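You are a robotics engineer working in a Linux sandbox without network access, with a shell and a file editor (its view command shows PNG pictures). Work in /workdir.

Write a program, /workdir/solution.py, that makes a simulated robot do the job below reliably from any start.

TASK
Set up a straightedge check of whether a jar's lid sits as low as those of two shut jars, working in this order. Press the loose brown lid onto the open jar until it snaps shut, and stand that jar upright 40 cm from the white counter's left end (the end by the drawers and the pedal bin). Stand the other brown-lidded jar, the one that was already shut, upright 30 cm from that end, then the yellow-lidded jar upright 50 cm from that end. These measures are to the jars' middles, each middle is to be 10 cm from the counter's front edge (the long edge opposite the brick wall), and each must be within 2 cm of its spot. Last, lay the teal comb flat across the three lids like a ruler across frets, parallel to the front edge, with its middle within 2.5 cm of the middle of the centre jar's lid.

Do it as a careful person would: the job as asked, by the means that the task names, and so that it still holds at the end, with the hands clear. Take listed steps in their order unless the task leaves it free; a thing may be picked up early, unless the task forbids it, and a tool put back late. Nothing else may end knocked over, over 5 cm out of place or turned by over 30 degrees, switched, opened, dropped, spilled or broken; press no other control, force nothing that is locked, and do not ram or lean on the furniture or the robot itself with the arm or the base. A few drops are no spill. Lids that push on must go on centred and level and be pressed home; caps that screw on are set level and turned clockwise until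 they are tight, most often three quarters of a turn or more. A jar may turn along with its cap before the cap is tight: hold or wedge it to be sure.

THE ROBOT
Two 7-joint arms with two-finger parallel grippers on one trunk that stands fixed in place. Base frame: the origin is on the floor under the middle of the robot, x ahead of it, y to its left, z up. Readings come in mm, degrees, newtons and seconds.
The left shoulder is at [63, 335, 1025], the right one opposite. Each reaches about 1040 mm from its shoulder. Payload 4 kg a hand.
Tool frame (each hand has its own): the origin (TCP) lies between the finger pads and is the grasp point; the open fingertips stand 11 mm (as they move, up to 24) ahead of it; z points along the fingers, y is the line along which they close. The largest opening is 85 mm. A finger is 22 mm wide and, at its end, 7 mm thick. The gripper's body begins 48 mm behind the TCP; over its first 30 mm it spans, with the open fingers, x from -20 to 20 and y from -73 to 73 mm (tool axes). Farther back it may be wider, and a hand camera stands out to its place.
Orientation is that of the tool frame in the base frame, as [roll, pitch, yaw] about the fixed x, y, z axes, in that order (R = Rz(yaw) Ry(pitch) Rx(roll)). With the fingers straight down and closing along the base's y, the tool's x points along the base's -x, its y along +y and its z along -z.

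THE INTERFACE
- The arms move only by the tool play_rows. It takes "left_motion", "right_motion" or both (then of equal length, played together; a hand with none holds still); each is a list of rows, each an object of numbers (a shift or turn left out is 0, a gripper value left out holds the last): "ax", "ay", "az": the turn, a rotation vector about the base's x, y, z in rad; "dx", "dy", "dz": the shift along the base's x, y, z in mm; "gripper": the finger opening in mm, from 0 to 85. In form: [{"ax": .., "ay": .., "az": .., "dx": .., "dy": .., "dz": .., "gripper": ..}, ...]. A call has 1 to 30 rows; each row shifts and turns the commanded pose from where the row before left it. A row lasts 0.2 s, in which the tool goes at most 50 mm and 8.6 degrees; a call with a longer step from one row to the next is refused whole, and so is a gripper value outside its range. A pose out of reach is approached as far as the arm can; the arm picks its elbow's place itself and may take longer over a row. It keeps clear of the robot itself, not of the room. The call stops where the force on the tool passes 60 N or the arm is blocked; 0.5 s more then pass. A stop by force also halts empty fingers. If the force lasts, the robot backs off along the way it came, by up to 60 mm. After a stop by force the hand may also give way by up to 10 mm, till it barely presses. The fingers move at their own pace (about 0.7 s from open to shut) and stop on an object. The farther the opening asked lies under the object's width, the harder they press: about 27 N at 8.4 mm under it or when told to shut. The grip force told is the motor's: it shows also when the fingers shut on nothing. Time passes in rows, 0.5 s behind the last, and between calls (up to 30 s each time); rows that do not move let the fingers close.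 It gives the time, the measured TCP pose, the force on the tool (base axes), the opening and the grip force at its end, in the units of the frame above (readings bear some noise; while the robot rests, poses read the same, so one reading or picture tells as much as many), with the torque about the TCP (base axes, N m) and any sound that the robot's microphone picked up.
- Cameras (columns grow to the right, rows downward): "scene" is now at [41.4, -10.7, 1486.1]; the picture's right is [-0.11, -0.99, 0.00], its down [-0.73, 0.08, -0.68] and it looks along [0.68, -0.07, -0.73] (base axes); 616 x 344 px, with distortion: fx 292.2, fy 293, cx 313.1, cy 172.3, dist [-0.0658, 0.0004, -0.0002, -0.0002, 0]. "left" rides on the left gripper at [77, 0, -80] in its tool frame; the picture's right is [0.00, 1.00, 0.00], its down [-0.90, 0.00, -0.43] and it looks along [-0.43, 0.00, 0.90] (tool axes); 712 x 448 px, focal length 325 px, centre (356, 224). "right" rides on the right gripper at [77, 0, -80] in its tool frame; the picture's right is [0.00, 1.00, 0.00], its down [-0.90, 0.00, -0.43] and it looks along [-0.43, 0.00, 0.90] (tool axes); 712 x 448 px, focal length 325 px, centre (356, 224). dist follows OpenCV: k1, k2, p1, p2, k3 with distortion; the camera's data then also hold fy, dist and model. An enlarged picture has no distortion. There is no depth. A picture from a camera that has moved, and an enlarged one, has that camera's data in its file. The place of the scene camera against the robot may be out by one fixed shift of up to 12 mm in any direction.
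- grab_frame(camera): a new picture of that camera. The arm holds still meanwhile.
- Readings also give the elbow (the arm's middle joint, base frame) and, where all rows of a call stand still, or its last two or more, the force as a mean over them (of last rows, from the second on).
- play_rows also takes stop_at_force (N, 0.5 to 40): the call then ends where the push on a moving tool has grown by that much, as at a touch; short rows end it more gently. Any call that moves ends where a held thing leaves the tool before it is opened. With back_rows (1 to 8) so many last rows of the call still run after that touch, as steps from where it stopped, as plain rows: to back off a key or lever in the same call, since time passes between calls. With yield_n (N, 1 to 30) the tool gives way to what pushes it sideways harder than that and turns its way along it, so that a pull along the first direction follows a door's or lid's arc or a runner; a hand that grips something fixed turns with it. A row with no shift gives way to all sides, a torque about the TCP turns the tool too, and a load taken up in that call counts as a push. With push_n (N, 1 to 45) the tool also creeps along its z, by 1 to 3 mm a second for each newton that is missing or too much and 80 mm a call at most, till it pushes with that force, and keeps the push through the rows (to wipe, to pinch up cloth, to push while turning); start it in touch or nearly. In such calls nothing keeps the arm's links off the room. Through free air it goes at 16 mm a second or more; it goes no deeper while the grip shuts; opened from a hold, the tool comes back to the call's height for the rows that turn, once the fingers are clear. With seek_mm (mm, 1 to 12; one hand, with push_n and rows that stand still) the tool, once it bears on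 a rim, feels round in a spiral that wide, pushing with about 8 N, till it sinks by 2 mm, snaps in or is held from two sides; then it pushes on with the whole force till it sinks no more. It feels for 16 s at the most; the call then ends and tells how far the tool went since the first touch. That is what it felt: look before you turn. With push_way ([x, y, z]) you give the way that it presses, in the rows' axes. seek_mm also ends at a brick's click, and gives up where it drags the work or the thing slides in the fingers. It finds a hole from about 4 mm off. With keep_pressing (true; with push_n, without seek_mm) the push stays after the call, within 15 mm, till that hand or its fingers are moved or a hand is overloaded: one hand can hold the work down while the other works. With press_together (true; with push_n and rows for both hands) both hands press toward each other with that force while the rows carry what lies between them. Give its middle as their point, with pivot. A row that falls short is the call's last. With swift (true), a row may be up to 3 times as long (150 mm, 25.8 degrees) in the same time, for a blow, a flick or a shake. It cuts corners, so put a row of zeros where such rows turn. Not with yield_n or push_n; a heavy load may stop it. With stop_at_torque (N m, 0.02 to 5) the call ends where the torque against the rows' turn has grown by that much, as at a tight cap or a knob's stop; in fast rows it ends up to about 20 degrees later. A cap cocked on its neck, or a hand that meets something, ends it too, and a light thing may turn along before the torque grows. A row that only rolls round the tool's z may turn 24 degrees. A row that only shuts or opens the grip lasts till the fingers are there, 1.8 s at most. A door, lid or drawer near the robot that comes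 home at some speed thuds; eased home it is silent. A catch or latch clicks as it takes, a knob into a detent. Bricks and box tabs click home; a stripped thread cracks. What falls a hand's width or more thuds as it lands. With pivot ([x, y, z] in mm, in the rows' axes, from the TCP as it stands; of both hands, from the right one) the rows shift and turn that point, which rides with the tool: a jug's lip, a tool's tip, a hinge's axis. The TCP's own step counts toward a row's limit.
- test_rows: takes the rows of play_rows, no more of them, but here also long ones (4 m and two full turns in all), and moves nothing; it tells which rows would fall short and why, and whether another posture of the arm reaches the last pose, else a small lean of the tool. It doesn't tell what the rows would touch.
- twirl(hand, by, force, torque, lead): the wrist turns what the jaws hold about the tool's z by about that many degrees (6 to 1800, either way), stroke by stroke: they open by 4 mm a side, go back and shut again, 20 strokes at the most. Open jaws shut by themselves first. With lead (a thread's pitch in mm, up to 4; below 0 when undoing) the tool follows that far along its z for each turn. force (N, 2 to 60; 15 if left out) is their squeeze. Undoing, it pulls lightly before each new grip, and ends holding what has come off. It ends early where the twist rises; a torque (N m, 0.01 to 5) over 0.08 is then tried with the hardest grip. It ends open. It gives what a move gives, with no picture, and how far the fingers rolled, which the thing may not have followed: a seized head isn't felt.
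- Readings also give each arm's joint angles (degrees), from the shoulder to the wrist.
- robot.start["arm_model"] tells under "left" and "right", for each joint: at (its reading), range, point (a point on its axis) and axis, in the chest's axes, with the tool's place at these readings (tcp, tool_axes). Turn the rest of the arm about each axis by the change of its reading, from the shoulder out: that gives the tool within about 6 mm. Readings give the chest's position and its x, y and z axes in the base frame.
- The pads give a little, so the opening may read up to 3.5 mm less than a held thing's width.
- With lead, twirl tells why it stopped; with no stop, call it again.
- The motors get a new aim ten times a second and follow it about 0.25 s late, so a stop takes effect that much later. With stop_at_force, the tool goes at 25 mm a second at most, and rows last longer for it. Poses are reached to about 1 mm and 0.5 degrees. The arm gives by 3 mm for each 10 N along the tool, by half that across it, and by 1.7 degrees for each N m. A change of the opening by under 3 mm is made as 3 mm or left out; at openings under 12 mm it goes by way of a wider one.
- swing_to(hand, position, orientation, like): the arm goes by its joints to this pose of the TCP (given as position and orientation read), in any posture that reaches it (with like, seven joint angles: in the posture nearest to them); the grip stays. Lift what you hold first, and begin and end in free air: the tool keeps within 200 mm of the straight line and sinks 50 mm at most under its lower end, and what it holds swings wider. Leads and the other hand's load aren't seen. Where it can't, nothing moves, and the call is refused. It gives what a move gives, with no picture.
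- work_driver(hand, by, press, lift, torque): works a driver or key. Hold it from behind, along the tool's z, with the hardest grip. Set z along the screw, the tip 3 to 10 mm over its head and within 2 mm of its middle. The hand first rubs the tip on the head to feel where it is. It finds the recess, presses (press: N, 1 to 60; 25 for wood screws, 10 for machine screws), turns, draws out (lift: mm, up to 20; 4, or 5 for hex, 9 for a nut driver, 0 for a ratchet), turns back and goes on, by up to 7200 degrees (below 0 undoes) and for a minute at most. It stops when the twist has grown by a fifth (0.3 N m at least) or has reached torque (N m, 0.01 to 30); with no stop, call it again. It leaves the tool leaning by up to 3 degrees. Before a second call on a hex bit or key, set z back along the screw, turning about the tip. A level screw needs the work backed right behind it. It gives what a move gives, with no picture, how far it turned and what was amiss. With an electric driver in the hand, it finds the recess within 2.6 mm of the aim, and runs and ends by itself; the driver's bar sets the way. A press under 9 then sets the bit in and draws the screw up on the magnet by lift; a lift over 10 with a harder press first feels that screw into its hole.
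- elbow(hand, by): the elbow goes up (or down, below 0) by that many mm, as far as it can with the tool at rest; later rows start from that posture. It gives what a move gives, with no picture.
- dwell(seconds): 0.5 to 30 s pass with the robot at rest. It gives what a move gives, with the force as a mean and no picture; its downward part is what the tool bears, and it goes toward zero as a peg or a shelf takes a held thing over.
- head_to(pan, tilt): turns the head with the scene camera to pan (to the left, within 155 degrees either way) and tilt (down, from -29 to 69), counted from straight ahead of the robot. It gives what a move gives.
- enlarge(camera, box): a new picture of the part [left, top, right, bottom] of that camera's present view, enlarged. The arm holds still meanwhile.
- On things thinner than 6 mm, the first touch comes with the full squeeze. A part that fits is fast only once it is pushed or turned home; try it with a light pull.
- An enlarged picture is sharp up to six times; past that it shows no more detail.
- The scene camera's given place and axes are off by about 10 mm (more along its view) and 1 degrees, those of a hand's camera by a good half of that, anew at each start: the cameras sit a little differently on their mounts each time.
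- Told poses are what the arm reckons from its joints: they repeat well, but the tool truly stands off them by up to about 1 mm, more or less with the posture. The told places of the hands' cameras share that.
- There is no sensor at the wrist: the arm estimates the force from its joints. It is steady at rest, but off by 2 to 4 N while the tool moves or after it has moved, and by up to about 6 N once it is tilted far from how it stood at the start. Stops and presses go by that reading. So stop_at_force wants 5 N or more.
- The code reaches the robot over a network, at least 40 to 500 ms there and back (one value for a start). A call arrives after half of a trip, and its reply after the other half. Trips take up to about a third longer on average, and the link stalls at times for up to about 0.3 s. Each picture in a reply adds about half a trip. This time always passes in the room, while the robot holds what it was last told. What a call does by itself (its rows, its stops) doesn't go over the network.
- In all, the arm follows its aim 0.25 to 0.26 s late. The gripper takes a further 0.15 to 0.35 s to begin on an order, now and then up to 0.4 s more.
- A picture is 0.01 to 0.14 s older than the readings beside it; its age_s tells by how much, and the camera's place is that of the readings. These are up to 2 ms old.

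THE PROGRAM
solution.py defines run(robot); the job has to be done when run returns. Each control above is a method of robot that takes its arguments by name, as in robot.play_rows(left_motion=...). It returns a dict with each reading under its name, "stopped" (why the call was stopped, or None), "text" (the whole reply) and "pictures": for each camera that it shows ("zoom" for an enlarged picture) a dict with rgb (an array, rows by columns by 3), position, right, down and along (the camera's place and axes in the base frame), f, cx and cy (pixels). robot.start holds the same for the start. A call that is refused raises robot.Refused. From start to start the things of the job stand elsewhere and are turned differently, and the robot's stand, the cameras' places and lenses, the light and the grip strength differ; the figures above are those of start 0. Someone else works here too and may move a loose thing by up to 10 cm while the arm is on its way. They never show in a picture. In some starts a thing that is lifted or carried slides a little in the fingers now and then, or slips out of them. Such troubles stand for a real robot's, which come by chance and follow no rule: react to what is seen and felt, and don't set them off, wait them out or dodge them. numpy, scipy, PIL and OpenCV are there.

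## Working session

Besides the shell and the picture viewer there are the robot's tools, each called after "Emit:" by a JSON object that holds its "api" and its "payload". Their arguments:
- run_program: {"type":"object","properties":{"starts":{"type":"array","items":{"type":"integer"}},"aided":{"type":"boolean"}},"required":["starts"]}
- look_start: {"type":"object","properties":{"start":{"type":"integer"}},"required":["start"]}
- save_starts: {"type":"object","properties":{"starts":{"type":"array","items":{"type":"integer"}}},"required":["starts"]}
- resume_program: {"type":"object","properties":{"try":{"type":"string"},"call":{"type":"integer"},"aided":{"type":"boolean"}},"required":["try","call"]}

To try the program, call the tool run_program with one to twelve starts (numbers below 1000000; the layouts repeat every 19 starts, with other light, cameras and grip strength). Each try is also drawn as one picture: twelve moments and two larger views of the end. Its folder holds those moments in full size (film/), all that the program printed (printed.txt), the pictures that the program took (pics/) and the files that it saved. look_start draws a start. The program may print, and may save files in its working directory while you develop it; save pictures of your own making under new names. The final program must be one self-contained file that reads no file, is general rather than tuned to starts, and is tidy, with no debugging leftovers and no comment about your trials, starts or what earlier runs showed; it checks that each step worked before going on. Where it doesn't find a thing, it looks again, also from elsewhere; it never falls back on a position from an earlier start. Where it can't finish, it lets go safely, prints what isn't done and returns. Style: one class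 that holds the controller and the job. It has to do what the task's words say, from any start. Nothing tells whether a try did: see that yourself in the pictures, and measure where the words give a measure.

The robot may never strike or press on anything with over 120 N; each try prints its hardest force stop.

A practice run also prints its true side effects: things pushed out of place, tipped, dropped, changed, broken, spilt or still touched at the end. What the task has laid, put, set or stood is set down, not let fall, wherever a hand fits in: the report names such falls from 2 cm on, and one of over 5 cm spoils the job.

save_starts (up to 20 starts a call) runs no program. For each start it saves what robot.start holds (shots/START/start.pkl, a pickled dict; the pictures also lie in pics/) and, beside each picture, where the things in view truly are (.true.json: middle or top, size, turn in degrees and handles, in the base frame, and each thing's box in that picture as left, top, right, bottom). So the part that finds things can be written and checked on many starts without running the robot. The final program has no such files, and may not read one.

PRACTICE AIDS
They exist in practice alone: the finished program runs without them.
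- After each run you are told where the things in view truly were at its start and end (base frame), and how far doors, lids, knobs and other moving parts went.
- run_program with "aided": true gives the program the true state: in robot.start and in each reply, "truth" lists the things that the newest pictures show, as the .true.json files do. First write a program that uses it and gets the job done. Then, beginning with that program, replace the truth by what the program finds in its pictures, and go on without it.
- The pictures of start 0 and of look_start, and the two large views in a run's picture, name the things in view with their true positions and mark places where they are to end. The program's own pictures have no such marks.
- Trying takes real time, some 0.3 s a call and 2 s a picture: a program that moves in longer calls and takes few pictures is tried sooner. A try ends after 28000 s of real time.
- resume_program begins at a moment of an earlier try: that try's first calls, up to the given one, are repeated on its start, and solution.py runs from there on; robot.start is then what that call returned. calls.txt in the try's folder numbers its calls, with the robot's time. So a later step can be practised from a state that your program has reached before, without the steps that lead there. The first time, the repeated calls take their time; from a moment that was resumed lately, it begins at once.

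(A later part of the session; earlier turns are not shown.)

```bash
cd /workdir; cat build.sh; wc -l parts/*; cat parts/a_head.py parts/b_vision.py
```

```text
#!/bin/bash
cd /workdir
cat parts/a_head.py parts/b_vision.py parts/c_job.py > solution.py
for p in "$@"; do cat parts/$p.py >> solution.py; done
python3 -c "import ast;ast.parse(open('solution.py').read())"
  138 parts/a_head.py
  343 parts/b_vision.py
  744 parts/c_job.py
   28 parts/x_seek.py
   59 parts/z_dev.py
 1312 total
"""Shut a jar, stand three jars in a row on the counter and lay a comb across their lids.

Lengths are in mm and angles in degrees, in the robot's base frame. A hand's pose is
[x, y, z, heading, lean, roll]: with lean and roll at 0 the fingers point straight down, the heading
is the way that the camera stands out, and a lean points the fingers that way for a longer reach.
A thing is known by the middle of its top, its upward normal and, for the comb, its yaw.
"""
from itertools import permutations, product
from types import SimpleNamespace

import cv2
import numpy as np
from scipy.ndimage import distance_transform_edt, gaussian_filter1d, map_coordinates
from scipy.optimize import least_squares
from scipy.spatial.transform import Rotation

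# The job: each jar's spot, as distances from the counter's left end and from its front edge.
SPOTS = {"centre jar": (400.0, 100.0), "brown jar": (300.0, 100.0), "yellow jar": (500.0, 100.0)}

# The things.
USUAL_COUNTER_HEIGHT = 900.0
LID_RADIUS, LID_HEIGHT = 36.0, 9.5
LABEL_RADIUS, LABEL_DEPTH = {"brown": 22.33, "yellow": 25.35}, 2.3
JAR_RADIUS, RIM_HEIGHT, SHUT_HEIGHT = 32.0, 49.0, 53.0
COMB_LENGTH, COMB_WIDTH, COMB_HEIGHT = 175.0, 40.0, 4.0
THICKNESS = {"lid": LID_HEIGHT, "comb": COMB_HEIGHT}
LIFT = 18.0

# The robot.
SHOULDER = {"left": np.array([63.0, 335.0, 1025.0]), "right": np.array([63.0, -335.0, 1025.0])}
PARKED = {"left": (280, 460, 1150, -20, 0, 0), "right": (280, -460, 1150, 20, 0, 0)}
WRIST_LENGTH, ARM_SPAN = 310.0, 718.0
CAMERA_PLACE, CAMERA_WAY = np.array([77.0, 0.0, -80.0]), np.array([-0.43, 0.0, 0.90])
WIDE_OPEN, PAD_HALF_WIDTH = 85.0, 11.0
UP = np.array([0.0, 0.0, 1.0])


# ---------------------------------------------------------------- geometry

def wrap(angle, period=360.0):
    return (angle + period / 2) % period - period / 2


def way(angle):
    return np.array([np.cos(np.radians(angle)), np.sin(np.radians(angle)), 0.0])


def unit(vector):
    return vector / np.linalg.norm(vector, axis=-1, keepdims=True)


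def apart(a, b):
    """Horizontal distance."""
    return np.linalg.norm(np.asarray(a)[..., :2] - np.asarray(b)[..., :2], axis=-1)


def slant(normal):
    return np.degrees(np.arccos(np.clip(normal[2], -1, 1)))


def tipping(normal):
    """The shortest rotation that takes the vertical to this normal."""
    axis = np.cross(UP, normal)
    return Rotation.from_rotvec(axis / max(np.linalg.norm(axis), 1e-9) * np.radians(slant(normal))).as_matrix()


def axes_of(pose):
    return Rotation.from_euler("xyz", [180 + pose[5], -pose[4], pose[3]], degrees=True).as_matrix()


def pose_of(position, axes, near_heading):
    roll, pitch, yaw = Rotation.from_matrix(axes).as_euler("xyz", degrees=True)
    return np.array([*position, near_heading + wrap(yaw - near_heading), -pitch, wrap(roll - 180)])


def shifted(pose, shift):
    return np.r_[np.asarray(pose[:3], float) + shift, pose[3:]]


def at_height(pose, z):
    return np.r_[pose[:2], z, pose[3:]]


def bearing(hand, point):
    return np.degrees(np.arctan2(point[1] - SHOULDER[hand][1], point[0] - SHOULDER[hand][0]))


def stretch(hand, pose):
    """Distance from the shoulder to the wrist; infinite where the wrist can't bend that far."""
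    along = axes_of(pose)[:, 2]
    wrist = pose[:3] - WRIST_LENGTH * along
    arm = wrist - SHOULDER[hand]
    length = np.linalg.norm(arm)
    if length < 280 or unit(arm) @ along < -0.6 or abs(wrap(pose[3] - bearing(hand, wrist))) > 135:
        return np.inf
    return length


def tip_depth(opening):
    """How far the fingertips stand ahead of the TCP."""
    return np.interp(opening, [0, 20, 44, 60, 76, 85], [24.5, 24.7, 22.3, 19.2, 14.7, 11.3])


def finger_points(opening, side):
    """Points on the outline of one finger, in the tool frame."""
    outline = [(0, 0, 11), (7, 0, 11), (0, 38, 11), (8, 18, 11), (14, 27, 14), (23, 38, 14), (31, 48, 17),
               (31, 60, 20)]
    return np.array([(x * half, side * (opening / 2 + out), tip_depth(opening) - back)
                     for out, back, half in outline for x in (-1, 0, 1)])


def hand_points(opening):
    """Points on the outline of the fingers and the camera, in the tool frame."""
    camera = list(product((50, 78, 105), (-25, 0, 25), (-58,)))
    return np.vstack([finger_points(opening, -1), finger_points(opening, 1), camera])


def gap_to(thing, points):
    """How far the points stay off a thing (below 0: inside it)."""
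    offset = points - thing.top
    if thing.kind == "comb":
        beside = np.maximum(abs(offset @ way(thing.yaw)) - COMB_LENGTH / 2,
                            abs(offset @ way(thing.yaw + 90)) - COMB_WIDTH / 2)
    else:
        beside = apart(points, thing.top) - LID_RADIUS
    return np.maximum(beside, offset @ thing.normal)


def footprint(thing, top=None, yaw=None):
    """Points on a thing's outline, where it is or where it is to be."""
    top = thing.top if top is None else top
    if thing.kind != "comb":
        return top + np.array([radius * way(a) for a in range(0, 360, 20) for radius in (0, LID_RADIUS)])
    axes = tipping(thing.normal) if yaw is None else np.eye(3)
    yaw = thing.yaw if yaw is None else yaw
    return top + np.array([(a * COMB_LENGTH * way(yaw) + b * COMB_WIDTH * way(yaw + 90)) / 2
                           for a in np.linspace(-1, 1, 13) for b in (-1, 0, 1)]) @ axes.T


# ---------------------------------------------------------------- pictures

def make_view(picture):
    """A picture without distortion or colour cast, with its camera and its colour classes."""
    rgb, fy = picture["rgb"], picture.get("fy", picture["f"])
    if "dist" in picture:
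        lens = np.array([[picture["f"], 0, picture["cx"]], [0, fy, picture["cy"]], [0, 0, 1]])
        rgb = cv2.undistort(rgb, lens, np.array(picture["dist"], float))
    sharp = rgb.astype(np.float32) + 2
    soft = cv2.GaussianBlur(sharp, (0, 0), 1.0)
    pixels = soft[::3, ::3].reshape(-1, 3)
    pixels = pixels[pixels[:, 2] >= np.percentile(pixels[:, 2], 70)]
    white = (np.median(pixels / pixels[:, 1:2], axis=0) * np.median(pixels[:, 1])).astype(np.float32)
    sharp, soft = sharp / white, soft / white
    light = soft[..., 1]
    red, warm = np.log(soft[..., 0] / light), np.log(light / soft[..., 2])
    axes = Rotation.from_matrix(np.column_stack([picture[k] for k in ("right", "down", "along")])).as_matrix()
    return SimpleNamespace(
        origin=np.array(picture["position"], float), axes=axes, focal=np.array([picture["f"], fy]),
        centre=np.array([picture["cx"], picture["cy"]]), sharp=sharp, light=light,
        seen=rgb.max(axis=2) > 0,
        brown=(red > 0.11) & (warm > 0) & (warm < 0.3 + red) & (light < 0.85) & (light > 0.08),
        yellow=(warm > 0.45) & (warm >= 0.3 + red) & (red > -0.05) & (light > 0.25),
        teal=(red < -0.2) & (warm < 0.03 - 0.25 * red) & (light > 0.12),
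        butter=np.clip(warm / 0.13, 0, 1) * (warm < 0.3) * (abs(red - 0.05) < 0.07) * (light > 0.2),
        pale=(abs(red) < 0.1) & (abs(warm) < 0.17) & (light > 0.42),
        plain=(abs(red) < 0.06) & (abs(warm) < 0.09) & (light > 0.42))


def remount(view, mount):
    """Corrects the camera's place and axes by a shift and a rotation vector in its own frame."""
    view.origin = view.origin + view.axes @ mount[:3]
    view.axes = view.axes @ Rotation.from_rotvec(mount[3:]).as_matrix()


def project(view, points):
    local = (points - view.origin) @ view.axes
    return view.centre + view.focal * local[..., :2] / np.maximum(local[..., 2:], 1e-3)


def rays_through(view, pixels):
    flat = (np.asarray(pixels, float) - view.centre) / view.focal
    return unit(np.column_stack([flat, np.ones(len(flat))]) @ view.axes.T)


def onto_plane(view, rays, point, normal=UP):
    return view.origin + rays * (((point - view.origin) @ normal) / (rays @ normal))[..., None]


def at_level(view, point, z):
    """Slides a point along its line of sight to a height."""
    return onto_plane(view, point - view.origin, z * UP)


def sample(view, layer, points):
    """A layer of the picture at a two-dimensional array of points; 0 outside the picture."""
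    pixels = np.clip(project(view, points), -1e4, 1e4).astype(np.float32)
    return cv2.remap(layer.astype(np.float32), pixels[..., 0], pixels[..., 1], cv2.INTER_LINEAR)


def level_grid(middle, z, half, step):
    line = np.arange(-half, half + step / 2, step)
    x, y = np.meshgrid(middle[0] + line, middle[1] + line, indexing="ij")
    return np.dstack([x, y, np.full_like(x, z)])


def annulus(inner, outer, step):
    line = np.arange(-np.ceil(outer / step), np.ceil(outer / step) + 1) * step
    radius = np.hypot(*np.meshgrid(line, line))
    kernel = np.clip((outer - radius) / step + 0.5, 0, 1) * np.clip((radius - inner) / step + 0.5, 0, 1)
    return (kernel / kernel.sum()).astype(np.float32)


def share(layer, seen, kernel):
    """Under the kernel at each place: the layer's mean over what is seen, and how much is seen."""
    shown = cv2.filter2D(seen, -1, kernel, borderType=cv2.BORDER_CONSTANT)
    return cv2.filter2D(layer * seen, -1, kernel, borderType=cv2.BORDER_CONSTANT) / np.maximum(shown, 0.05), shown


def peaks(score, grid, least, spacing):
    """The best places of a score map, as (score, point)."""
    found, score = [], score.copy()
    while len(found) < 5 and score.max() > least:
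        best = score.max()
        distance = apart(grid, grid[np.unravel_index(score.argmax(), score.shape)])
        weight = np.maximum(score - 0.93 * best, 0) * (distance < 8)
        found.append((float(best), np.tensordot(weight, grid, 2) / weight.sum()))
        score[distance < spacing] = 0
    return found


def fit_label(view, top, colour):
    """A lid's top and normal from the outline of its round label, and the share of that outline that fits."""
    radius, middle, normal = LABEL_RADIUS[colour], top - LABEL_DEPTH * UP, UP
    fine = view.sharp[..., 2] - (colour == "yellow") * view.sharp[..., 0]
    coarse = fine ** 3 if colour == "brown" else fine
    spokes = np.array([way(a) for a in range(0, 360, 5)])
    for layer, span, blur in ((coarse, 10, 12), (coarse, 5, 8), (fine, 2.5, 3)):
        radii = radius + np.arange(-span, span, 0.1)
        points = middle + (spokes @ tipping(normal).T)[:, None] * radii[:, None]
        fall = -gaussian_filter1d(sample(view, layer, points), blur, axis=1, order=1, mode="nearest")
        edge, steepness = fall.argmax(axis=1), fall.max(axis=1)
        good = (sample(view, view.seen & ~view.teal, points).min(axis=1) > 0.9) & (edge > 2) & (edge < len(radii) - 3)
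        if good.any():
            good &= steepness > 0.15 * np.percentile(steepness[good], 75)
        if good.sum() < 20:
            return top, UP, 0.0
        rays = unit(points[np.arange(len(spokes)), edge][good] - view.origin)
        levelling = 1.5 if good.mean() > 0.8 and span < 10 else 30

        def misfit(x):
            hits = onto_plane(view, rays, x[:3], unit(np.r_[x[3:], 1]))
            return np.r_[np.linalg.norm(hits - x[:3], axis=1) - radius, x[3:] * levelling]

        fit = least_squares(misfit, np.r_[middle, normal[:2] / normal[2]], loss="soft_l1", f_scale=0.3,
                            x_scale=[1, 1, 3, 0.05, 0.05], max_nfev=40)
        middle, normal = fit.x[:3], unit(np.r_[fit.x[3:], 1])
    return middle + LABEL_DEPTH * normal, normal, np.sum(abs(fit.fun[:-2]) < 0.5) / len(spokes)


def find_lids(view, middle, half, heights):
    """Lids as coloured rings round a pale label. Those whose label shows well are marked exact."""
    candidates, step = [], 2.0
    for z in heights:
        grid = level_grid(middle, z, half + 50, step)
        seen = sample(view, view.seen & ~view.teal, grid)
        label = share(sample(view, view.pale, grid), seen, annulus(-5, 19, step))
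        label = np.where(label[1] > 0.25, label[0], 0.6)
        for colour, inner in (("brown", 24), ("yellow", 26)):
            layer = sample(view, getattr(view, colour), grid)
            ring, shown = share(layer, seen, annulus(inner, 35, step))
            within, _ = share(layer, seen, annulus(-5, 21, step))
            around, _ = share(layer, seen, annulus(40, 48, step))
            score = (ring - 0.5 * within - 0.6 * around) * np.clip(label / 0.5, 0, 1) * (shown > 0.5)
            candidates += [(value, top, colour) for value, top in peaks(score, grid, 0.45, 50)]
    lids = []
    for value, top, colour in sorted(candidates, key=lambda c: -c[0]):
        if all(apart(at_level(view, lid.top, top[2]), top) > 40 for lid in lids):
            label, normal, fitting = fit_label(view, top, colour)
            if fitting > 0.8:
                lids.append(SimpleNamespace(kind=colour, top=label, normal=normal, yaw=0.0, exact=True))
            elif fitting > 0.35 or value > 0.6:
                top = label if fitting > 0.35 else top
                lids.append(SimpleNamespace(kind=colour, top=top, normal=UP, yaw=0.0, exact=False))
    return lids


def fit_rim(view, top):
    """The middle of the open jar's rim near this point, and how plainly its round edge shows."""
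    step = 0.3
    grid = level_grid(top, top[2], 54, step)
    seen = cv2.erode(sample(view, view.seen & ~view.brown, grid), np.ones((9, 9)))
    light = np.log(np.maximum(sample(view, view.sharp.mean(axis=2), grid), 0.1))
    width = max(0.3, 0.6 * np.linalg.norm(top - view.origin) / view.focal[0]) / step
    rise = np.gradient(cv2.GaussianBlur(light, (0, 0), width))
    slope = (rise[0] + 1j * rise[1]) * width
    edges = slope ** 2 / (abs(slope) ** 2 + 0.012 ** 2)
    best = (0.0, top)
    for radius in JAR_RADIUS + np.array([-0.5, 0, 0.5]):
        ring = annulus(radius - 0.3, radius + 0.3, step)
        line = np.arange(len(ring)) - len(ring) // 2
        across = ring * np.exp(2j * np.arctan2(line[None], line[:, None]))
        shown = share(seen, seen, ring)[1]
        score = sum(cv2.filter2D(part(edges) * seen, -1, part(across), borderType=cv2.BORDER_CONSTANT)
                    for part in (np.real, np.imag)) / np.maximum(shown, 0.75)
        best = max([best] + peaks(score * (apart(grid, top) < 20), grid, 0.05, 100), key=lambda c: c[0])
    return best


def find_open_jar(view, middle, half, counter):
    """What looks like the open jar, a disc of body butter inside a rim; the best likeness first."""
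    step = 2.0
    grid = level_grid(middle, counter + RIM_HEIGHT - 12, half + 50, step)
    seen, butter = sample(view, view.seen, grid), sample(view, view.butter, grid)
    disc, shown = share(butter, seen, annulus(-5, 22, step))
    around, _ = share(butter, seen, annulus(38, 46, step))
    jars = []
    for fullness, point in peaks((disc - around) * (shown > 0.9), grid, 0.55, 50):
        plainness, top = fit_rim(view, at_level(view, point, counter + RIM_HEIGHT))
        if plainness > 0.45:
            jars.append(SimpleNamespace(kind="open", top=top, normal=UP, yaw=0.0, exact=True,
                                        likeness=fullness * plainness))
    return sorted(jars, key=lambda jar: -jar.likeness)


def find_comb(view, middle, half, heights):
    """The comb as a teal oblong of known size, lying flat at one of these heights or else aslant."""
    size = int(5 * view.focal[0] / max(view.origin[2] - max(heights), 60)) | 1
    teal = cv2.morphologyEx((view.teal & view.seen).astype(np.uint8), cv2.MORPH_OPEN, np.ones((2, 2)))
    teal = cv2.morphologyEx(teal, cv2.MORPH_CLOSE, np.ones((size, size)))
    outlines = cv2.findContours(teal, cv2.RETR_EXTERNAL, cv2.CHAIN_APPROX_NONE)[0]
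    clear = cv2.erode(view.seen.astype(np.uint8), np.ones((7, 7)), borderValue=0)
    near = cv2.dilate(teal, np.ones((2 * size + 1, 2 * size + 1)))
    for outline in sorted(outlines, key=cv2.contourArea, reverse=True)[:3]:
        hull = cv2.polylines(np.zeros_like(teal), [cv2.convexHull(outline)], True, 1)
        pixels = np.argwhere(hull & clear & near)[:, ::-1]
        if len(pixels) >= 60:
            comb = fit_comb(view, rays_through(view, pixels[::len(pixels) // 200 | 1]), heights)
            if comb and apart(comb.top, middle) < half:
                return [comb]
    return []


def fit_comb(view, rays, heights):
    """Fits the comb's oblong to the rays along its outline. It is exact if its length or its height is known."""
    def frame(x):
        return Rotation.from_euler("xyz", [x[5], x[4], x[2]], degrees=True).as_matrix()

    def local(x):
        top = np.r_[x[:2], x[3]]
        return (onto_plane(view, rays, top, frame(x)[:, 2]) - top) @ frame(x)

    def misfit(x):
        points = abs(local(x))
        return np.maximum(points[:, 0] - COMB_LENGTH / 2, points[:, 1] - COMB_WIDTH / 2 + 0.5)

    def badness(x):
        return np.mean(np.minimum(abs(misfit(x)), 5))

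    def ends_shown(x):
        points = local(x)
        points = points[abs(points[:, 1]) < 0.3 * COMB_WIDTH, 0]
        return sum(np.sum(abs(points - end * COMB_LENGTH / 2) < 3.5) >= 2 for end in (-1, 1))

    fits = []
    for z in heights:
        hits = onto_plane(view, rays, (z - 1) * UP)
        corners = cv2.boxPoints(cv2.minAreaRect(hits[:, :2].astype(np.float32))).astype(float)
        side = max(corners[1] - corners[0], corners[2] - corners[1], key=np.linalg.norm)
        if not 70 < np.linalg.norm(side) < 1.6 * COMB_LENGTH:
            continue
        for end in (-1, 1):
            start = corners.mean(axis=0) + end * (COMB_LENGTH * unit(side) - side) / 2
            fit = least_squares(lambda x: misfit(np.r_[x, z - 1, 0, 0]),
                                [*start, np.degrees(np.arctan2(side[1], side[0]))], loss="soft_l1", max_nfev=25)
            fits.append(np.r_[fit.x, z - 1, 0, 0])
    if not fits:
        return None
    best = min(fits, key=badness)
    if len(heights) > 1 and badness(best) > 1.3:
        starts = [np.r_[best[:3], np.mean(heights), pitch, 0] for pitch in (-20, 0, 20)]
        free = min((least_squares(lambda x: np.r_[misfit(x), x[5] / 3], start, loss="soft_l1", max_nfev=40).x
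                    for start in starts), key=badness)
        if badness(free) < 0.6 * badness(best) and min(heights) < free[3] < max(heights) and ends_shown(free) == 2:
            best = free
    if badness(best) > 2.2:
        return None
    return SimpleNamespace(kind="comb", top=np.r_[best[:2], best[3] + 1], normal=frame(best)[:, 2],
                           yaw=wrap(best[2], 180), exact=ends_shown(best) >= min(len(heights), 2))


def counter_edges(view, middle, half, z):
    """Points where the plain counter top ends in a step, with their outward normals."""
    step = 2.0
    grid = level_grid(middle, z, half, step)
    seen = cv2.erode(sample(view, view.seen, grid), np.ones((7, 7))) > 0.99
    plain = cv2.blur(sample(view, view.plain, grid), (3, 3))
    blue = cv2.GaussianBlur(np.log(np.maximum(sample(view, view.sharp[..., 2], grid), 0.05)), (0, 0), 1.0)
    fall = -np.dstack(np.gradient(blue))
    steep = np.linalg.norm(fall, axis=2)
    cells = np.argwhere(seen & (steep > 0.025))
    normals = unit(fall[cells[:, 0], cells[:, 1]])

    def beside(layer, by):
        return map_coordinates(layer, (cells + by * normals).T, order=1, mode="nearest")

    keep = (beside(steep, 0) >= np.maximum(beside(steep, 1), beside(steep, -1))) & (beside(plain, -4) > 0.6)
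    keep &= (beside(plain, -9) > 0.6) & (beside(blue, -6) > beside(blue, 6) + 0.08)
    return grid[cells[keep, 0], cells[keep, 1]], np.column_stack([normals[keep], np.zeros(keep.sum())])


def fit_corner(points, normals, yaws, near=None):
    """The corner of the front edge and the left end, and the front edge's yaw; None if they don't show."""
    def line(inward, allowed):
        offsets = points @ inward
        allowed = allowed & (normals @ inward < -0.94)
        if near is not None:
            allowed &= abs(offsets - near @ inward) < 75
        if not allowed.any():
            return 0.0, allowed
        bins = np.arange(offsets[allowed].min() - 6, offsets[allowed].max() + 8, 2)
        offset = bins[gaussian_filter1d(np.histogram(offsets[allowed], bins)[0].astype(float), 1).argmax()] + 1
        return offset, allowed & (abs(offsets - offset) < 4)

    best = None
    for yaw in yaws:
        depth, front = line(way(yaw + 90), points @ way(yaw + 90) > 0)
        behind = points @ way(yaw + 90) - depth
        length, end = line(way(yaw), (behind > 0) & (behind < 500))
        if front.sum() >= 80 and end.sum() >= 30 and (best is None or 2 * front.sum() + end.sum() > best[0]):
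            best = (2 * front.sum() + end.sum(), [yaw, length, depth], points[front], points[end])
    if best is None:
        return None
    _, start, front, end = best
    yaw, length, depth = least_squares(lambda x: np.r_[front @ way(x[0] + 90) - x[2], end @ way(x[0]) - x[1]],
                                       start, loss="soft_l1").x
    return length * way(yaw) + depth * way(yaw + 90), yaw


def fit_mount(views, counter):
    """A hand camera's offset on its mount and the counter's height, from lids seen in several views.

    Gives None where the views don't agree or too few of them show a lid.
    """
    marks, sights = [], []
    for number, view in enumerate(views):
        for lid in find_lids(view, *sight_area(view, counter), (counter + LID_HEIGHT, counter + SHUT_HEIGHT)):
            if lid.exact:
                rise = min((LID_HEIGHT, SHUT_HEIGHT), key=lambda h: abs(counter + h - lid.top[2]))
                top = at_level(view, lid.top, counter + rise)
                same = [i for i, (point, _) in enumerate(marks) if np.linalg.norm(point - top) < 30]
                if not same:
                    marks.append((top, rise))
                sights.append((number, same[0] if same else len(marks) - 1, (lid.top - view.origin) @ view.axes))
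    if not sights:
        return None
    numbers, which, local = (np.array(column) for column in zip(*sights))
    origins, axes = (np.array([getattr(views[n], key) for n in numbers]) for key in ("origin", "axes"))

    def misses(x):
        points = np.column_stack([x[7:].reshape(-1, 2), [x[6] + rise for _, rise in marks]])
        expected = np.einsum("ni,nij->nj", points[which] - origins, axes) - x[:3]
        miss = expected @ Rotation.from_rotvec(x[3:6]).as_matrix() - local
        far = np.sum(miss * unit(local), axis=1)
        return miss - far[:, None] * unit(local), far

    def misfit(x):
        across, far = misses(x)
        distance = np.linalg.norm(local, axis=1)
        return np.r_[(across / (0.4 + 0.002 * distance[:, None])).ravel(), far / (1e-4 * distance ** 2),
                     x[:3] / 6, x[3:6] / 0.012, (x[6] - counter) / 3]

    start = np.r_[np.zeros(6), counter, np.ravel([point[:2] for point, _ in marks])]
    x = least_squares(misfit, start, loss="soft_l1", x_scale="jac").x
    good = np.linalg.norm(misses(x)[0], axis=1) < 2.5
    return (x[:6], x[6]) if np.bincount(which[good], minlength=1).max() >= 4 else None


def sight_area(view, counter):
    """The middle and half width of the part of the counter that a hand camera shows."""
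    return onto_plane(view, view.axes[:, 2], counter * UP), min(1.1 * (view.origin[2] - counter), 340)
```

```bash
cd /workdir; sed -n 1,420p parts/c_job.py
```

```text
# ---------------------------------------------------------------- the controller and the job

class StraightedgeCheck:
    """Drives the robot through the job, choosing each step from what the cameras last showed."""

    def __init__(self, robot):
        self.robot, self.reading = robot, robot.start
        self.aim = {}
        for hand in SHOULDER:
            self.aim[hand] = self.measured(hand, bearing(hand, self.reading[hand + "_position"]))
        self.mount = {hand: np.zeros(6) for hand in SHOULDER}
        self.hand, self.held, self.snapped = "left", None, False
        self.counter, self.corner, self.yaw = USUAL_COUNTER_HEIGHT, None, None
        self.things, self.open_place = {}, None
        self.map = level_grid((550, 0), 0, 600, 4.0)
        self.clutter = np.zeros(self.map.shape[:2], bool)
        self.room = np.full(self.clutter.shape, 100.0)

    # ------------------------------------------------------------ the job

    def run(self):
        try:
            self.survey()
            for _ in range(30):
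                if not self.next_step():
                    print("Done: the lid is shut, the three jars stand in their row and the comb lies across them.")
                    break
            else:
                raise RuntimeError("the steps kept failing")
        except (RuntimeError, self.robot.Refused) as trouble:
            print(f"Stopped: {trouble}. Not done: {', '.join(self.left_to_do()) or 'the last check'}.")
        self.withdraw()

    def left_to_do(self):
        if len(self.things) < 4:
            return ["the whole job"]
        steps = ["shutting the open jar"] if "lid" in self.things else []
        steps += [f"standing the {name}" for name in SPOTS if not self.stands(name)]
        return steps + ([] if self.comb_lies() else ["laying the comb"])

    def next_step(self):
        """Does the first thing that is still to do and looks at the result. False when nothing is left."""
        if "lid" in self.things:
            print("Shutting the open jar.")
            self.shut_jar()
            return True
        for name in SPOTS:
            if not self.stands(name):
                blocker = self.blocker(name, self.spot(name))
                print(f"Setting the {blocker} aside." if blocker else f"Standing the {name}.")
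                self.put(blocker or name, self.free_place(blocker) if blocker else self.spot(name))
                return True
        if not self.comb_lies():
            print("Laying the comb.")
            self.put("comb", self.things["centre jar"].top + COMB_HEIGHT * UP)
            return True
        for name in set(SPOTS) - self.find("comb"):
            self.find(name)
        return bool(self.left_to_do())

    def stands(self, name):
        jar = self.things[name]
        return (jar.kind != "open" and apart(jar.top, self.spot(name)) < 8
                and abs(jar.top[2] - self.counter - SHUT_HEIGHT) < 3)

    def comb_lies(self):
        comb, lid = self.things["comb"], self.things["centre jar"].top
        return (apart(comb.top, lid) < 10 and abs(wrap(comb.yaw - self.yaw, 180)) < 4
                and abs(comb.top[2] - self.counter - SHUT_HEIGHT - COMB_HEIGHT) < 6 and slant(comb.normal) < 6)

    def under_comb(self, jar):
        comb = self.things["comb"]
        return comb.top[2] > self.counter + 15 and apart(footprint(comb), jar.top).min() < LID_RADIUS + 15

    def blocker(self, name, goal):
        """What lies on this jar or where it is to go, if anything does."""
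        jar = self.things[name]
        if self.under_comb(jar):
            return "comb"
        outline = footprint(jar, at_height(goal, self.counter))
        return next((other for other, thing in self.things.items()
                     if other != name and gap_to(thing, outline).min() < 4), None)

    def put(self, name, top):
        """Takes a thing, sets it down level with the middle of its top at this point, and looks at it."""
        plan = self.take(name, top)
        if plan and self.carry(plan):
            self.set_down()
        self.release()
        self.find(name)

    def shut_jar(self):
        """Puts the loose lid on the open jar. Once it has snapped home, the two count as the centre jar."""
        lid, jar = self.things["lid"], self.things["centre jar"]
        plan = self.take("lid", at_height(jar.top, self.counter + SHUT_HEIGHT))
        if plan and not any(self.sight_jar(plan) and self.press_lid_on(plan) for _ in range(3)) and self.holding():
            self.lay_lid_back(plan)
        self.release()
        self.find("lid")
        if lid.top[2] < self.counter + RIM_HEIGHT - 5:
            self.snapped = False
            self.find("centre jar")
            return
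        if not self.snapped and slant(lid.normal) < 3.5:
            self.press_with_fingertips(lid)
            self.find("lid")
        if self.snapped or abs(lid.top[2] - self.counter - SHUT_HEIGHT) < 1:
            self.open_place = lid.top
            self.things["centre jar"] = self.things.pop("lid")

    def sight_jar(self, plan):
        """With the lid in hand, measures the open jar's rim from straight above."""
        jar, over = self.things["centre jar"], self.counter + SHUT_HEIGHT + LID_HEIGHT + 8
        for _ in range(4):
            if not self.holding():
                break
            self.move(shifted(self.aim[self.hand], max(over - self.held.top[2], 0) * UP), speed=100)
            self.move(self.placing_pose(at_height(jar.top, over) - 62 * way(plan.heading), plan.heading), speed=120)
            view = self.check_held()
            found = self.sightings(view, "open", jar.top, 110) if view else []
            if not found:
                break
            shift, jar.top = apart(found[0].top, jar.top), found[0].top
            if shift < 10:
                return True
        return False

    def press_lid_on(self, plan):
        """Centres the held lid on the jar, feels it into its seat and presses it home. False if it found none."""
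        seat = at_height(self.things["centre jar"].top, self.counter + SHUT_HEIGHT)
        self.move(self.placing_pose(seat + (LID_HEIGHT + 8) * UP, plan.heading), speed=100)
        if self.check_held() is None:
            return False
        pose = self.placing_pose(seat, plan.heading)
        self.move(shifted(pose, 11 * UP), speed=30)
        pose = shifted(pose, (pose - self.measured(self.hand))[:3] * [0.5, 0.5, 0])
        if not self.move(shifted(pose, -8 * UP), speed=10, guard=7) or not self.holding():
            return False
        if self.measured(self.hand)[2] - pose[2] > 3.5:
            self.play([{}], push_n=12, push_way=[0, 0, -1], seek_mm=5)
            self.aim[self.hand] = self.measured(self.hand)
        if self.measured(self.hand)[2] - pose[2] > 3.5 and not self.snapped:
            return False
        self.press()
        return True

    def press(self):
        """Presses down from touch, harder and harder, till the lid has snapped home or the force is ample."""
        touch = self.aim[self.hand]
        rest = self.reading[self.hand + "_ft_force"][2]
        for depth in range(6, 31, 3):
            stop = self.move(shifted(touch, -depth * UP), speed=15)
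            force = self.reading[self.hand + "_ft_force"][2] - rest
            if stop or force > (14 if self.snapped else 30):
                break
        self.move(at_height(touch, self.measured(self.hand)[2]), speed=40)

    def press_with_fingertips(self, lid):
        self.hand, pose = self.poke_pose(lid, lid.top)
        self.travel(at_height(pose, self.safe_height()), opening=0)
        if self.move(shifted(pose, -5 * UP), speed=20, guard=7):
            self.press()
        self.rise()

    def lay_lid_back(self, plan):
        on_counter = plan.source[2] < self.counter + 2 * LID_HEIGHT
        place = plan.source if on_counter else self.free_place("lid")
        self.move(shifted(self.aim[self.hand], max(plan.route[0][2] - self.held.top[2], 0) * UP), speed=100)
        self.move(self.placing_pose(at_height(place, plan.route[0][2]), plan.heading), speed=120)
        self.set_down()

    # ------------------------------------------------------------ taking, carrying and setting down

    def take(self, name, goal):
        """Grips a thing, wherever it now is, and lifts it a little. Gives the plan for carrying it, or None."""
        thing = self.things[name]
        for _ in range(5):
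            if name in SPOTS and self.blocker(name, goal):
                return None
            plan = self.plan(name, goal)
            if plan is None:
                self.drag_free(name)
                continue
            self.hand, planned = plan.hand, {other: t.top for other, t in self.things.items()}
            self.travel(at_height(plan.pick, self.safe_height()), opening=self.opening_for(thing))
            view = self.picture(self.hand)
            if name not in self.update(view) and not self.resight(view, thing, 12):
                self.find(name)
            elif all(np.linalg.norm(self.things[other].top - top) < 10 for other, top in planned.items()):
                if self.lower_around(name, plan) and self.grip(name):
                    self.move(shifted(self.aim[self.hand], LIFT * UP), speed=50)
                    if self.check_held() is not None:
                        return plan
                self.release()
                self.find(name)
        return None

    def lower_around(self, name, plan):
        """Brings the open fingers down round a thing and checks that it is still between them."""
        thing, flat = self.things[name], name in THICKNESS
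        heading = plan.pick[3] + (wrap(thing.yaw - plan.pick[3], 180) if name == "comb" else 0)
        pose = self.grip_pose(name, thing.top, thing.normal, heading, plan.lean, plan.along)
        growth = (tip_depth(self.width(thing)) - tip_depth(self.opening_for(thing))) * -axes_of(pose)[2, 2]
        on_counter = flat and thing.top[2] < self.counter + THICKNESS[name] + 2
        self.move(at_height(pose, self.safe_height()))
        if self.move(shifted(pose, (-growth - 5 if on_counter else -2 if flat else 0) * UP), speed=25, guard=6):
            felt = shifted(self.aim[self.hand], (growth + (0.7 if name == "lid" else -0.9)) * UP)
            if felt[2] - pose[2] > (4 if flat else 0):
                self.mark_obstacle(felt, self.opening_for(thing))
                return False
            self.move(felt, speed=30)
        return self.resight(self.picture(self.hand), thing, 5.5)

    def grip(self, name):
        """Shuts the fingers on a thing, which centres it between them."""
        thing = self.things[name]
        self.play([{"gripper": self.width(thing) - 12}])
        self.held = thing
        self.note_hold()
        thing.hold[0, 1] = 0
        self.follow_hand()
        return self.holding()

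    def holding(self):
        return (self.held is not None and self.reading[self.hand + "_grasp_force"] > 5
                and abs(self.reading[self.hand + "_grip_width"] - self.width(self.held)) < 6)

    def note_hold(self):
        """Records how the held thing sits in the hand."""
        pose = self.measured(self.hand)
        direction = tipping(self.held.normal) @ way(self.held.yaw)
        self.held.hold = np.array([self.held.top - pose[:3], self.held.normal, direction]) @ axes_of(pose)

    def follow_hand(self):
        pose = self.measured(self.hand)
        offset, self.held.normal, direction = self.held.hold @ axes_of(pose).T
        self.held.top, self.held.yaw = pose[:3] + offset, np.degrees(np.arctan2(direction[1], direction[0]))

    def check_held(self):
        """Measures anew how the thing sits in the hand. Gives the view, or None if the thing is lost."""
        if not self.holding():
            return None
        thing, view = self.held, self.picture(self.hand)
        for found in self.sightings(view, thing.kind, thing.top, 50, thing.top[2]):
            if found.exact and np.linalg.norm(found.top - thing.top) < 30:
                thing.top, thing.yaw = found.top, found.yaw
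                if np.linalg.norm(found.normal - thing.normal) > 0.04:
                    thing.normal = found.normal
                self.note_hold()
                break
        return view

    def placing_pose(self, top, heading):
        """The pose that has the held thing level at this point: near this heading, the comb along the edge."""
        pose = self.measured(self.hand)
        offset, normal, direction = self.held.hold
        axes = axes_of(pose)
        axes = tipping(axes @ normal).T @ axes
        turn = heading - pose_of(pose[:3], axes, pose[3])[3]
        if self.held.kind == "comb":
            direction = axes @ direction
            turn += wrap(self.yaw - turn - np.degrees(np.arctan2(direction[1], direction[0])), 180)
        axes = Rotation.from_euler("z", turn, degrees=True).as_matrix() @ axes
        return pose_of(top - axes @ offset, axes, heading)

    def carry(self, plan):
        """Carries the held thing along its route, checking the hold on the way. False if it is lost."""
        self.move(shifted(self.aim[self.hand], max(plan.route[0][2] - self.held.top[2], 0) * UP), speed=80)
        for point, heading in zip(plan.route[1:], plan.headings[1:]):
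            if not self.holding() or self.move(self.placing_pose(point, heading), speed=110):
                return False
            if self.check_held() is None or self.held.top[2] < point[2] - 10:
                return False
        self.move(self.placing_pose(plan.route[-1], plan.heading), speed=50)
        self.move(self.placing_pose(plan.goal + 9 * UP, plan.heading), speed=25, guard=6)
        return self.holding()

    def set_down(self):
        """Lowers the held thing till it bears, and lets go."""
        if self.holding():
            pose = self.aim[self.hand]
            near = max(pose[2] - 30, self.counter + 5)
            if not self.move(at_height(pose, near), speed=10, guard=6):
                self.move(at_height(pose, self.counter + 5), speed=25, guard=6)
        self.let_go()

    def let_go(self):
        thing, self.held = self.held, None
        self.play([{"gripper": self.opening_for(thing)}])

    def release(self):
        """Ends any hold safely and raises the hand clear of the things."""
        if self.held is not None:
            self.set_down()
        self.rise()

    def drag_free(self, name):
        """Slides a flat thing that the fingers don't fit round into the open, by a press on its top."""
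        thing = self.things[name]
        if name not in THICKNESS:
            raise RuntimeError(f"no hand can get round the {name}")
        others = [t for other, t in self.things.items() if other != name]
        outline = footprint(thing) * [1, 1, 0] + self.counter * UP

        def freedom(shift):
            gaps = [min(gap_to(t, outline + part * shift).min() for t in others) for part in (0, 0.2, 0.6, 1)]
            blocked = min(gaps) < min(gaps[0], 2) - 0.5 or self.edge_gap(outline + shift).min() < 10
            return min(gaps[-1], 60) + min(self.room_at(outline + shift).min(), 25) - 0.2 * apart(shift, UP) - (
                1000 * blocked)

        shift = max((length * way(a) for length in (30, 50, 70) for a in range(0, 360, 15)), key=freedom)
        self.hand, pose = self.poke_pose(thing, thing.top + 8 * unit(shift))
        self.travel(at_height(pose, self.safe_height()), opening=0)
        if self.move(shifted(pose, -6 * UP), speed=20, guard=6):
            pressing = shifted(self.aim[self.hand], -2.5 * UP)
            self.move(pressing, speed=20)
            self.move(shifted(pressing, shift), speed=30)
        self.rise()
        self.find(name)

    # ------------------------------------------------------------ planning

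    @staticmethod
    def width(thing):
        return COMB_WIDTH if thing.kind == "comb" else 2 * LID_RADIUS

    def opening_for(self, thing):
        return min(self.width(thing) + 13, WIDE_OPEN)

    def safe_height(self):
        return self.counter + SHUT_HEIGHT + 52

    def grip_pose(self, name, top, normal, heading, lean, along=0):
        """The pose that grips a jar by its lid, or a flat thing with the fingertips at its underside."""
        axes = tipping(normal) @ axes_of((0, 0, 0, heading, lean, 0))
        if name not in THICKNESS:
            return pose_of(top - 3 * normal, axes, heading)
        bearing_length = min(2 * PAD_HALF_WIDTH, THICKNESS[name] / max(np.tan(np.radians(lean)), 1e-3))
        low_corner = (top - THICKNESS[name] * normal
                      + (along - bearing_length / 2) * tipping(normal) @ way(heading))
        return pose_of(low_corner - axes @ [-PAD_HALF_WIDTH, 0, tip_depth(self.width(self.things[name]))],
                       axes, heading)

    def pose_cost(self, hand, pose, opening, others):
        """How awkward a pose is; infinite if it is out of reach or the hand would hit something."""
        span = max(stretch(hand, pose), stretch(hand, at_height(pose, self.safe_height())))
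        if span > ARM_SPAN:
            return np.inf
        points = pose[:3] + hand_points(opening) @ axes_of(pose).T
        gap = min(gap_to(thing, points).min() for thing in others)
        low = points[points[:, 2] < self.counter + 22]
        room = self.room_at(low).min() if len(low) else np.inf
        return (np.inf if gap < 1 else 3 * max(0, 14 - gap) + 3 * max(0, 10 - room) + 0.2 * max(0, span - 690)
                + 0.04 * abs(pose[3] - bearing(hand, pose)))

    def plan(self, name, goal):
        """The hand, the lean and the headings for taking a thing to a goal; None if none will do."""
        thing, opening = self.things[name], self.opening_for(self.things[name])
        others = [t for other, t in self.things.items() if other != name]
        aside = [t for t in others if apart(t.top, goal) > 10 and name != "comb"] or [
            SimpleNamespace(kind="open", top=np.zeros(3), normal=UP)]
        if thing.top[2] > self.counter + 15 and name in THICKNESS:
            others = [t for t in others if apart(footprint(thing), t.top).min() > LID_RADIUS] or aside
        route = self.route(name, goal)
        step, alongs = (180, (0, -25, 25)) if name == "comb" else (15, (0,))
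        options = []
        for hand, lean in product(SHOULDER, range(0, 56, 4)):
            picks, puts = [], []
            for turn in range(-180, 181, step):
                heading = (wrap(thing.yaw, 180) if name == "comb" else self.yaw) + turn
                for along in alongs:
                    pose = self.grip_pose(name, thing.top, thing.normal, heading, lean, along)
                    picks.append((self.pose_cost(hand, pose, opening, others) + 0.4 * abs(along), pose, along))
                pose = self.grip_pose(name, goal, UP, self.yaw + turn, lean)
                puts.append((self.pose_cost(hand, pose, opening, aside), pose[3]))
            options += [(a + b + 0.7 * lean + 0.15 * abs(heading - pose[3]) + 4 * (hand != self.hand),
                         hand, lean, pose, along, heading)
                        for (a, pose, along), (b, heading) in product(picks, puts) if a + b < np.inf]
        for _, hand, lean, pose, along, heading in sorted(options, key=lambda option: option[0]):
            headings = np.linspace(pose[3], heading, len(route))
            if all(stretch(hand, self.grip_pose(name, point, UP, h, lean, along)) <= ARM_SPAN
                   for point, h in zip(route, headings)):
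                return SimpleNamespace(hand=hand, lean=lean, pick=pose, along=along, heading=heading,
                                       route=route, headings=headings, source=thing.top, goal=goal)
        return None

    def route(self, name, goal):
        """Waypoints for a thing's top. A jar goes low and round the others where there is a way."""
        thing = self.things[name]
        above = self.counter + SHUT_HEIGHT + 13 + THICKNESS.get(name, SHUT_HEIGHT)
        best = (np.inf, [at_height(thing.top, above), at_height(goal, above)])
        if name in THICKNESS:
            return best[1]
        start, end = (at_height(point, self.counter + SHUT_HEIGHT + LIFT) for point in (thing.top, goal))
        tall = np.array([t.top for other, t in self.things.items() if other != name and other not in THICKNESS])
        side = np.cross(UP, end - start) / max(apart(start, end), 1)
        for offset, first, second in product(range(-160, 161, 10), (0, 0.15, 0.3, 0.5), (0.55, 0.7, 0.85, 1)):
            corners = [start, *(start + part * (end - start) + offset * side for part in (first, second)), end]
            points = np.vstack([np.linspace(a, b, 15) for a, b in zip(corners, corners[1:])])
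            gap = apart(points[:, None], tall).min(axis=1) - 2 * LID_RADIUS - 8
            inside = self.edge_gap(points)
            if gap.min() < min(gap[0], gap[-1], 4) - 1 or inside.min() < min(inside[0], inside[-1], 45) - 1:
                continue
            cost = (apart(points[1:], points[:-1]).sum() + 8 * max(0, 16 - gap.min())
                    + 2 * max(0, JAR_RADIUS + 5 - self.room_at(points).min()))
            if cost < best[0] - 0.1:
                best = (cost, corners if offset else [start, end])
        return best[1]

    def poke_pose(self, thing, point):
        """The hand and the pose that put the shut fingertips on a point of a thing's top."""
        others = [t for t in self.things.values() if t is not thing and apart(t.top, thing.top) > 10]
        options = []
        for hand, lean, turn in product(SHOULDER, range(0, 46, 5), range(-180, 181, 15)):
            pose = np.array([0, 0, 0, self.yaw + turn, lean, 0])
            pose[:3] = point - axes_of(pose) @ [-PAD_HALF_WIDTH * (lean > 0), 0, tip_depth(0)]
            options.append((self.pose_cost(hand, pose, 0, others) + lean + 4 * (hand != self.hand), hand, pose))
        cost, hand, pose = min(options, key=lambda option: option[0])
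        if cost == np.inf:
```

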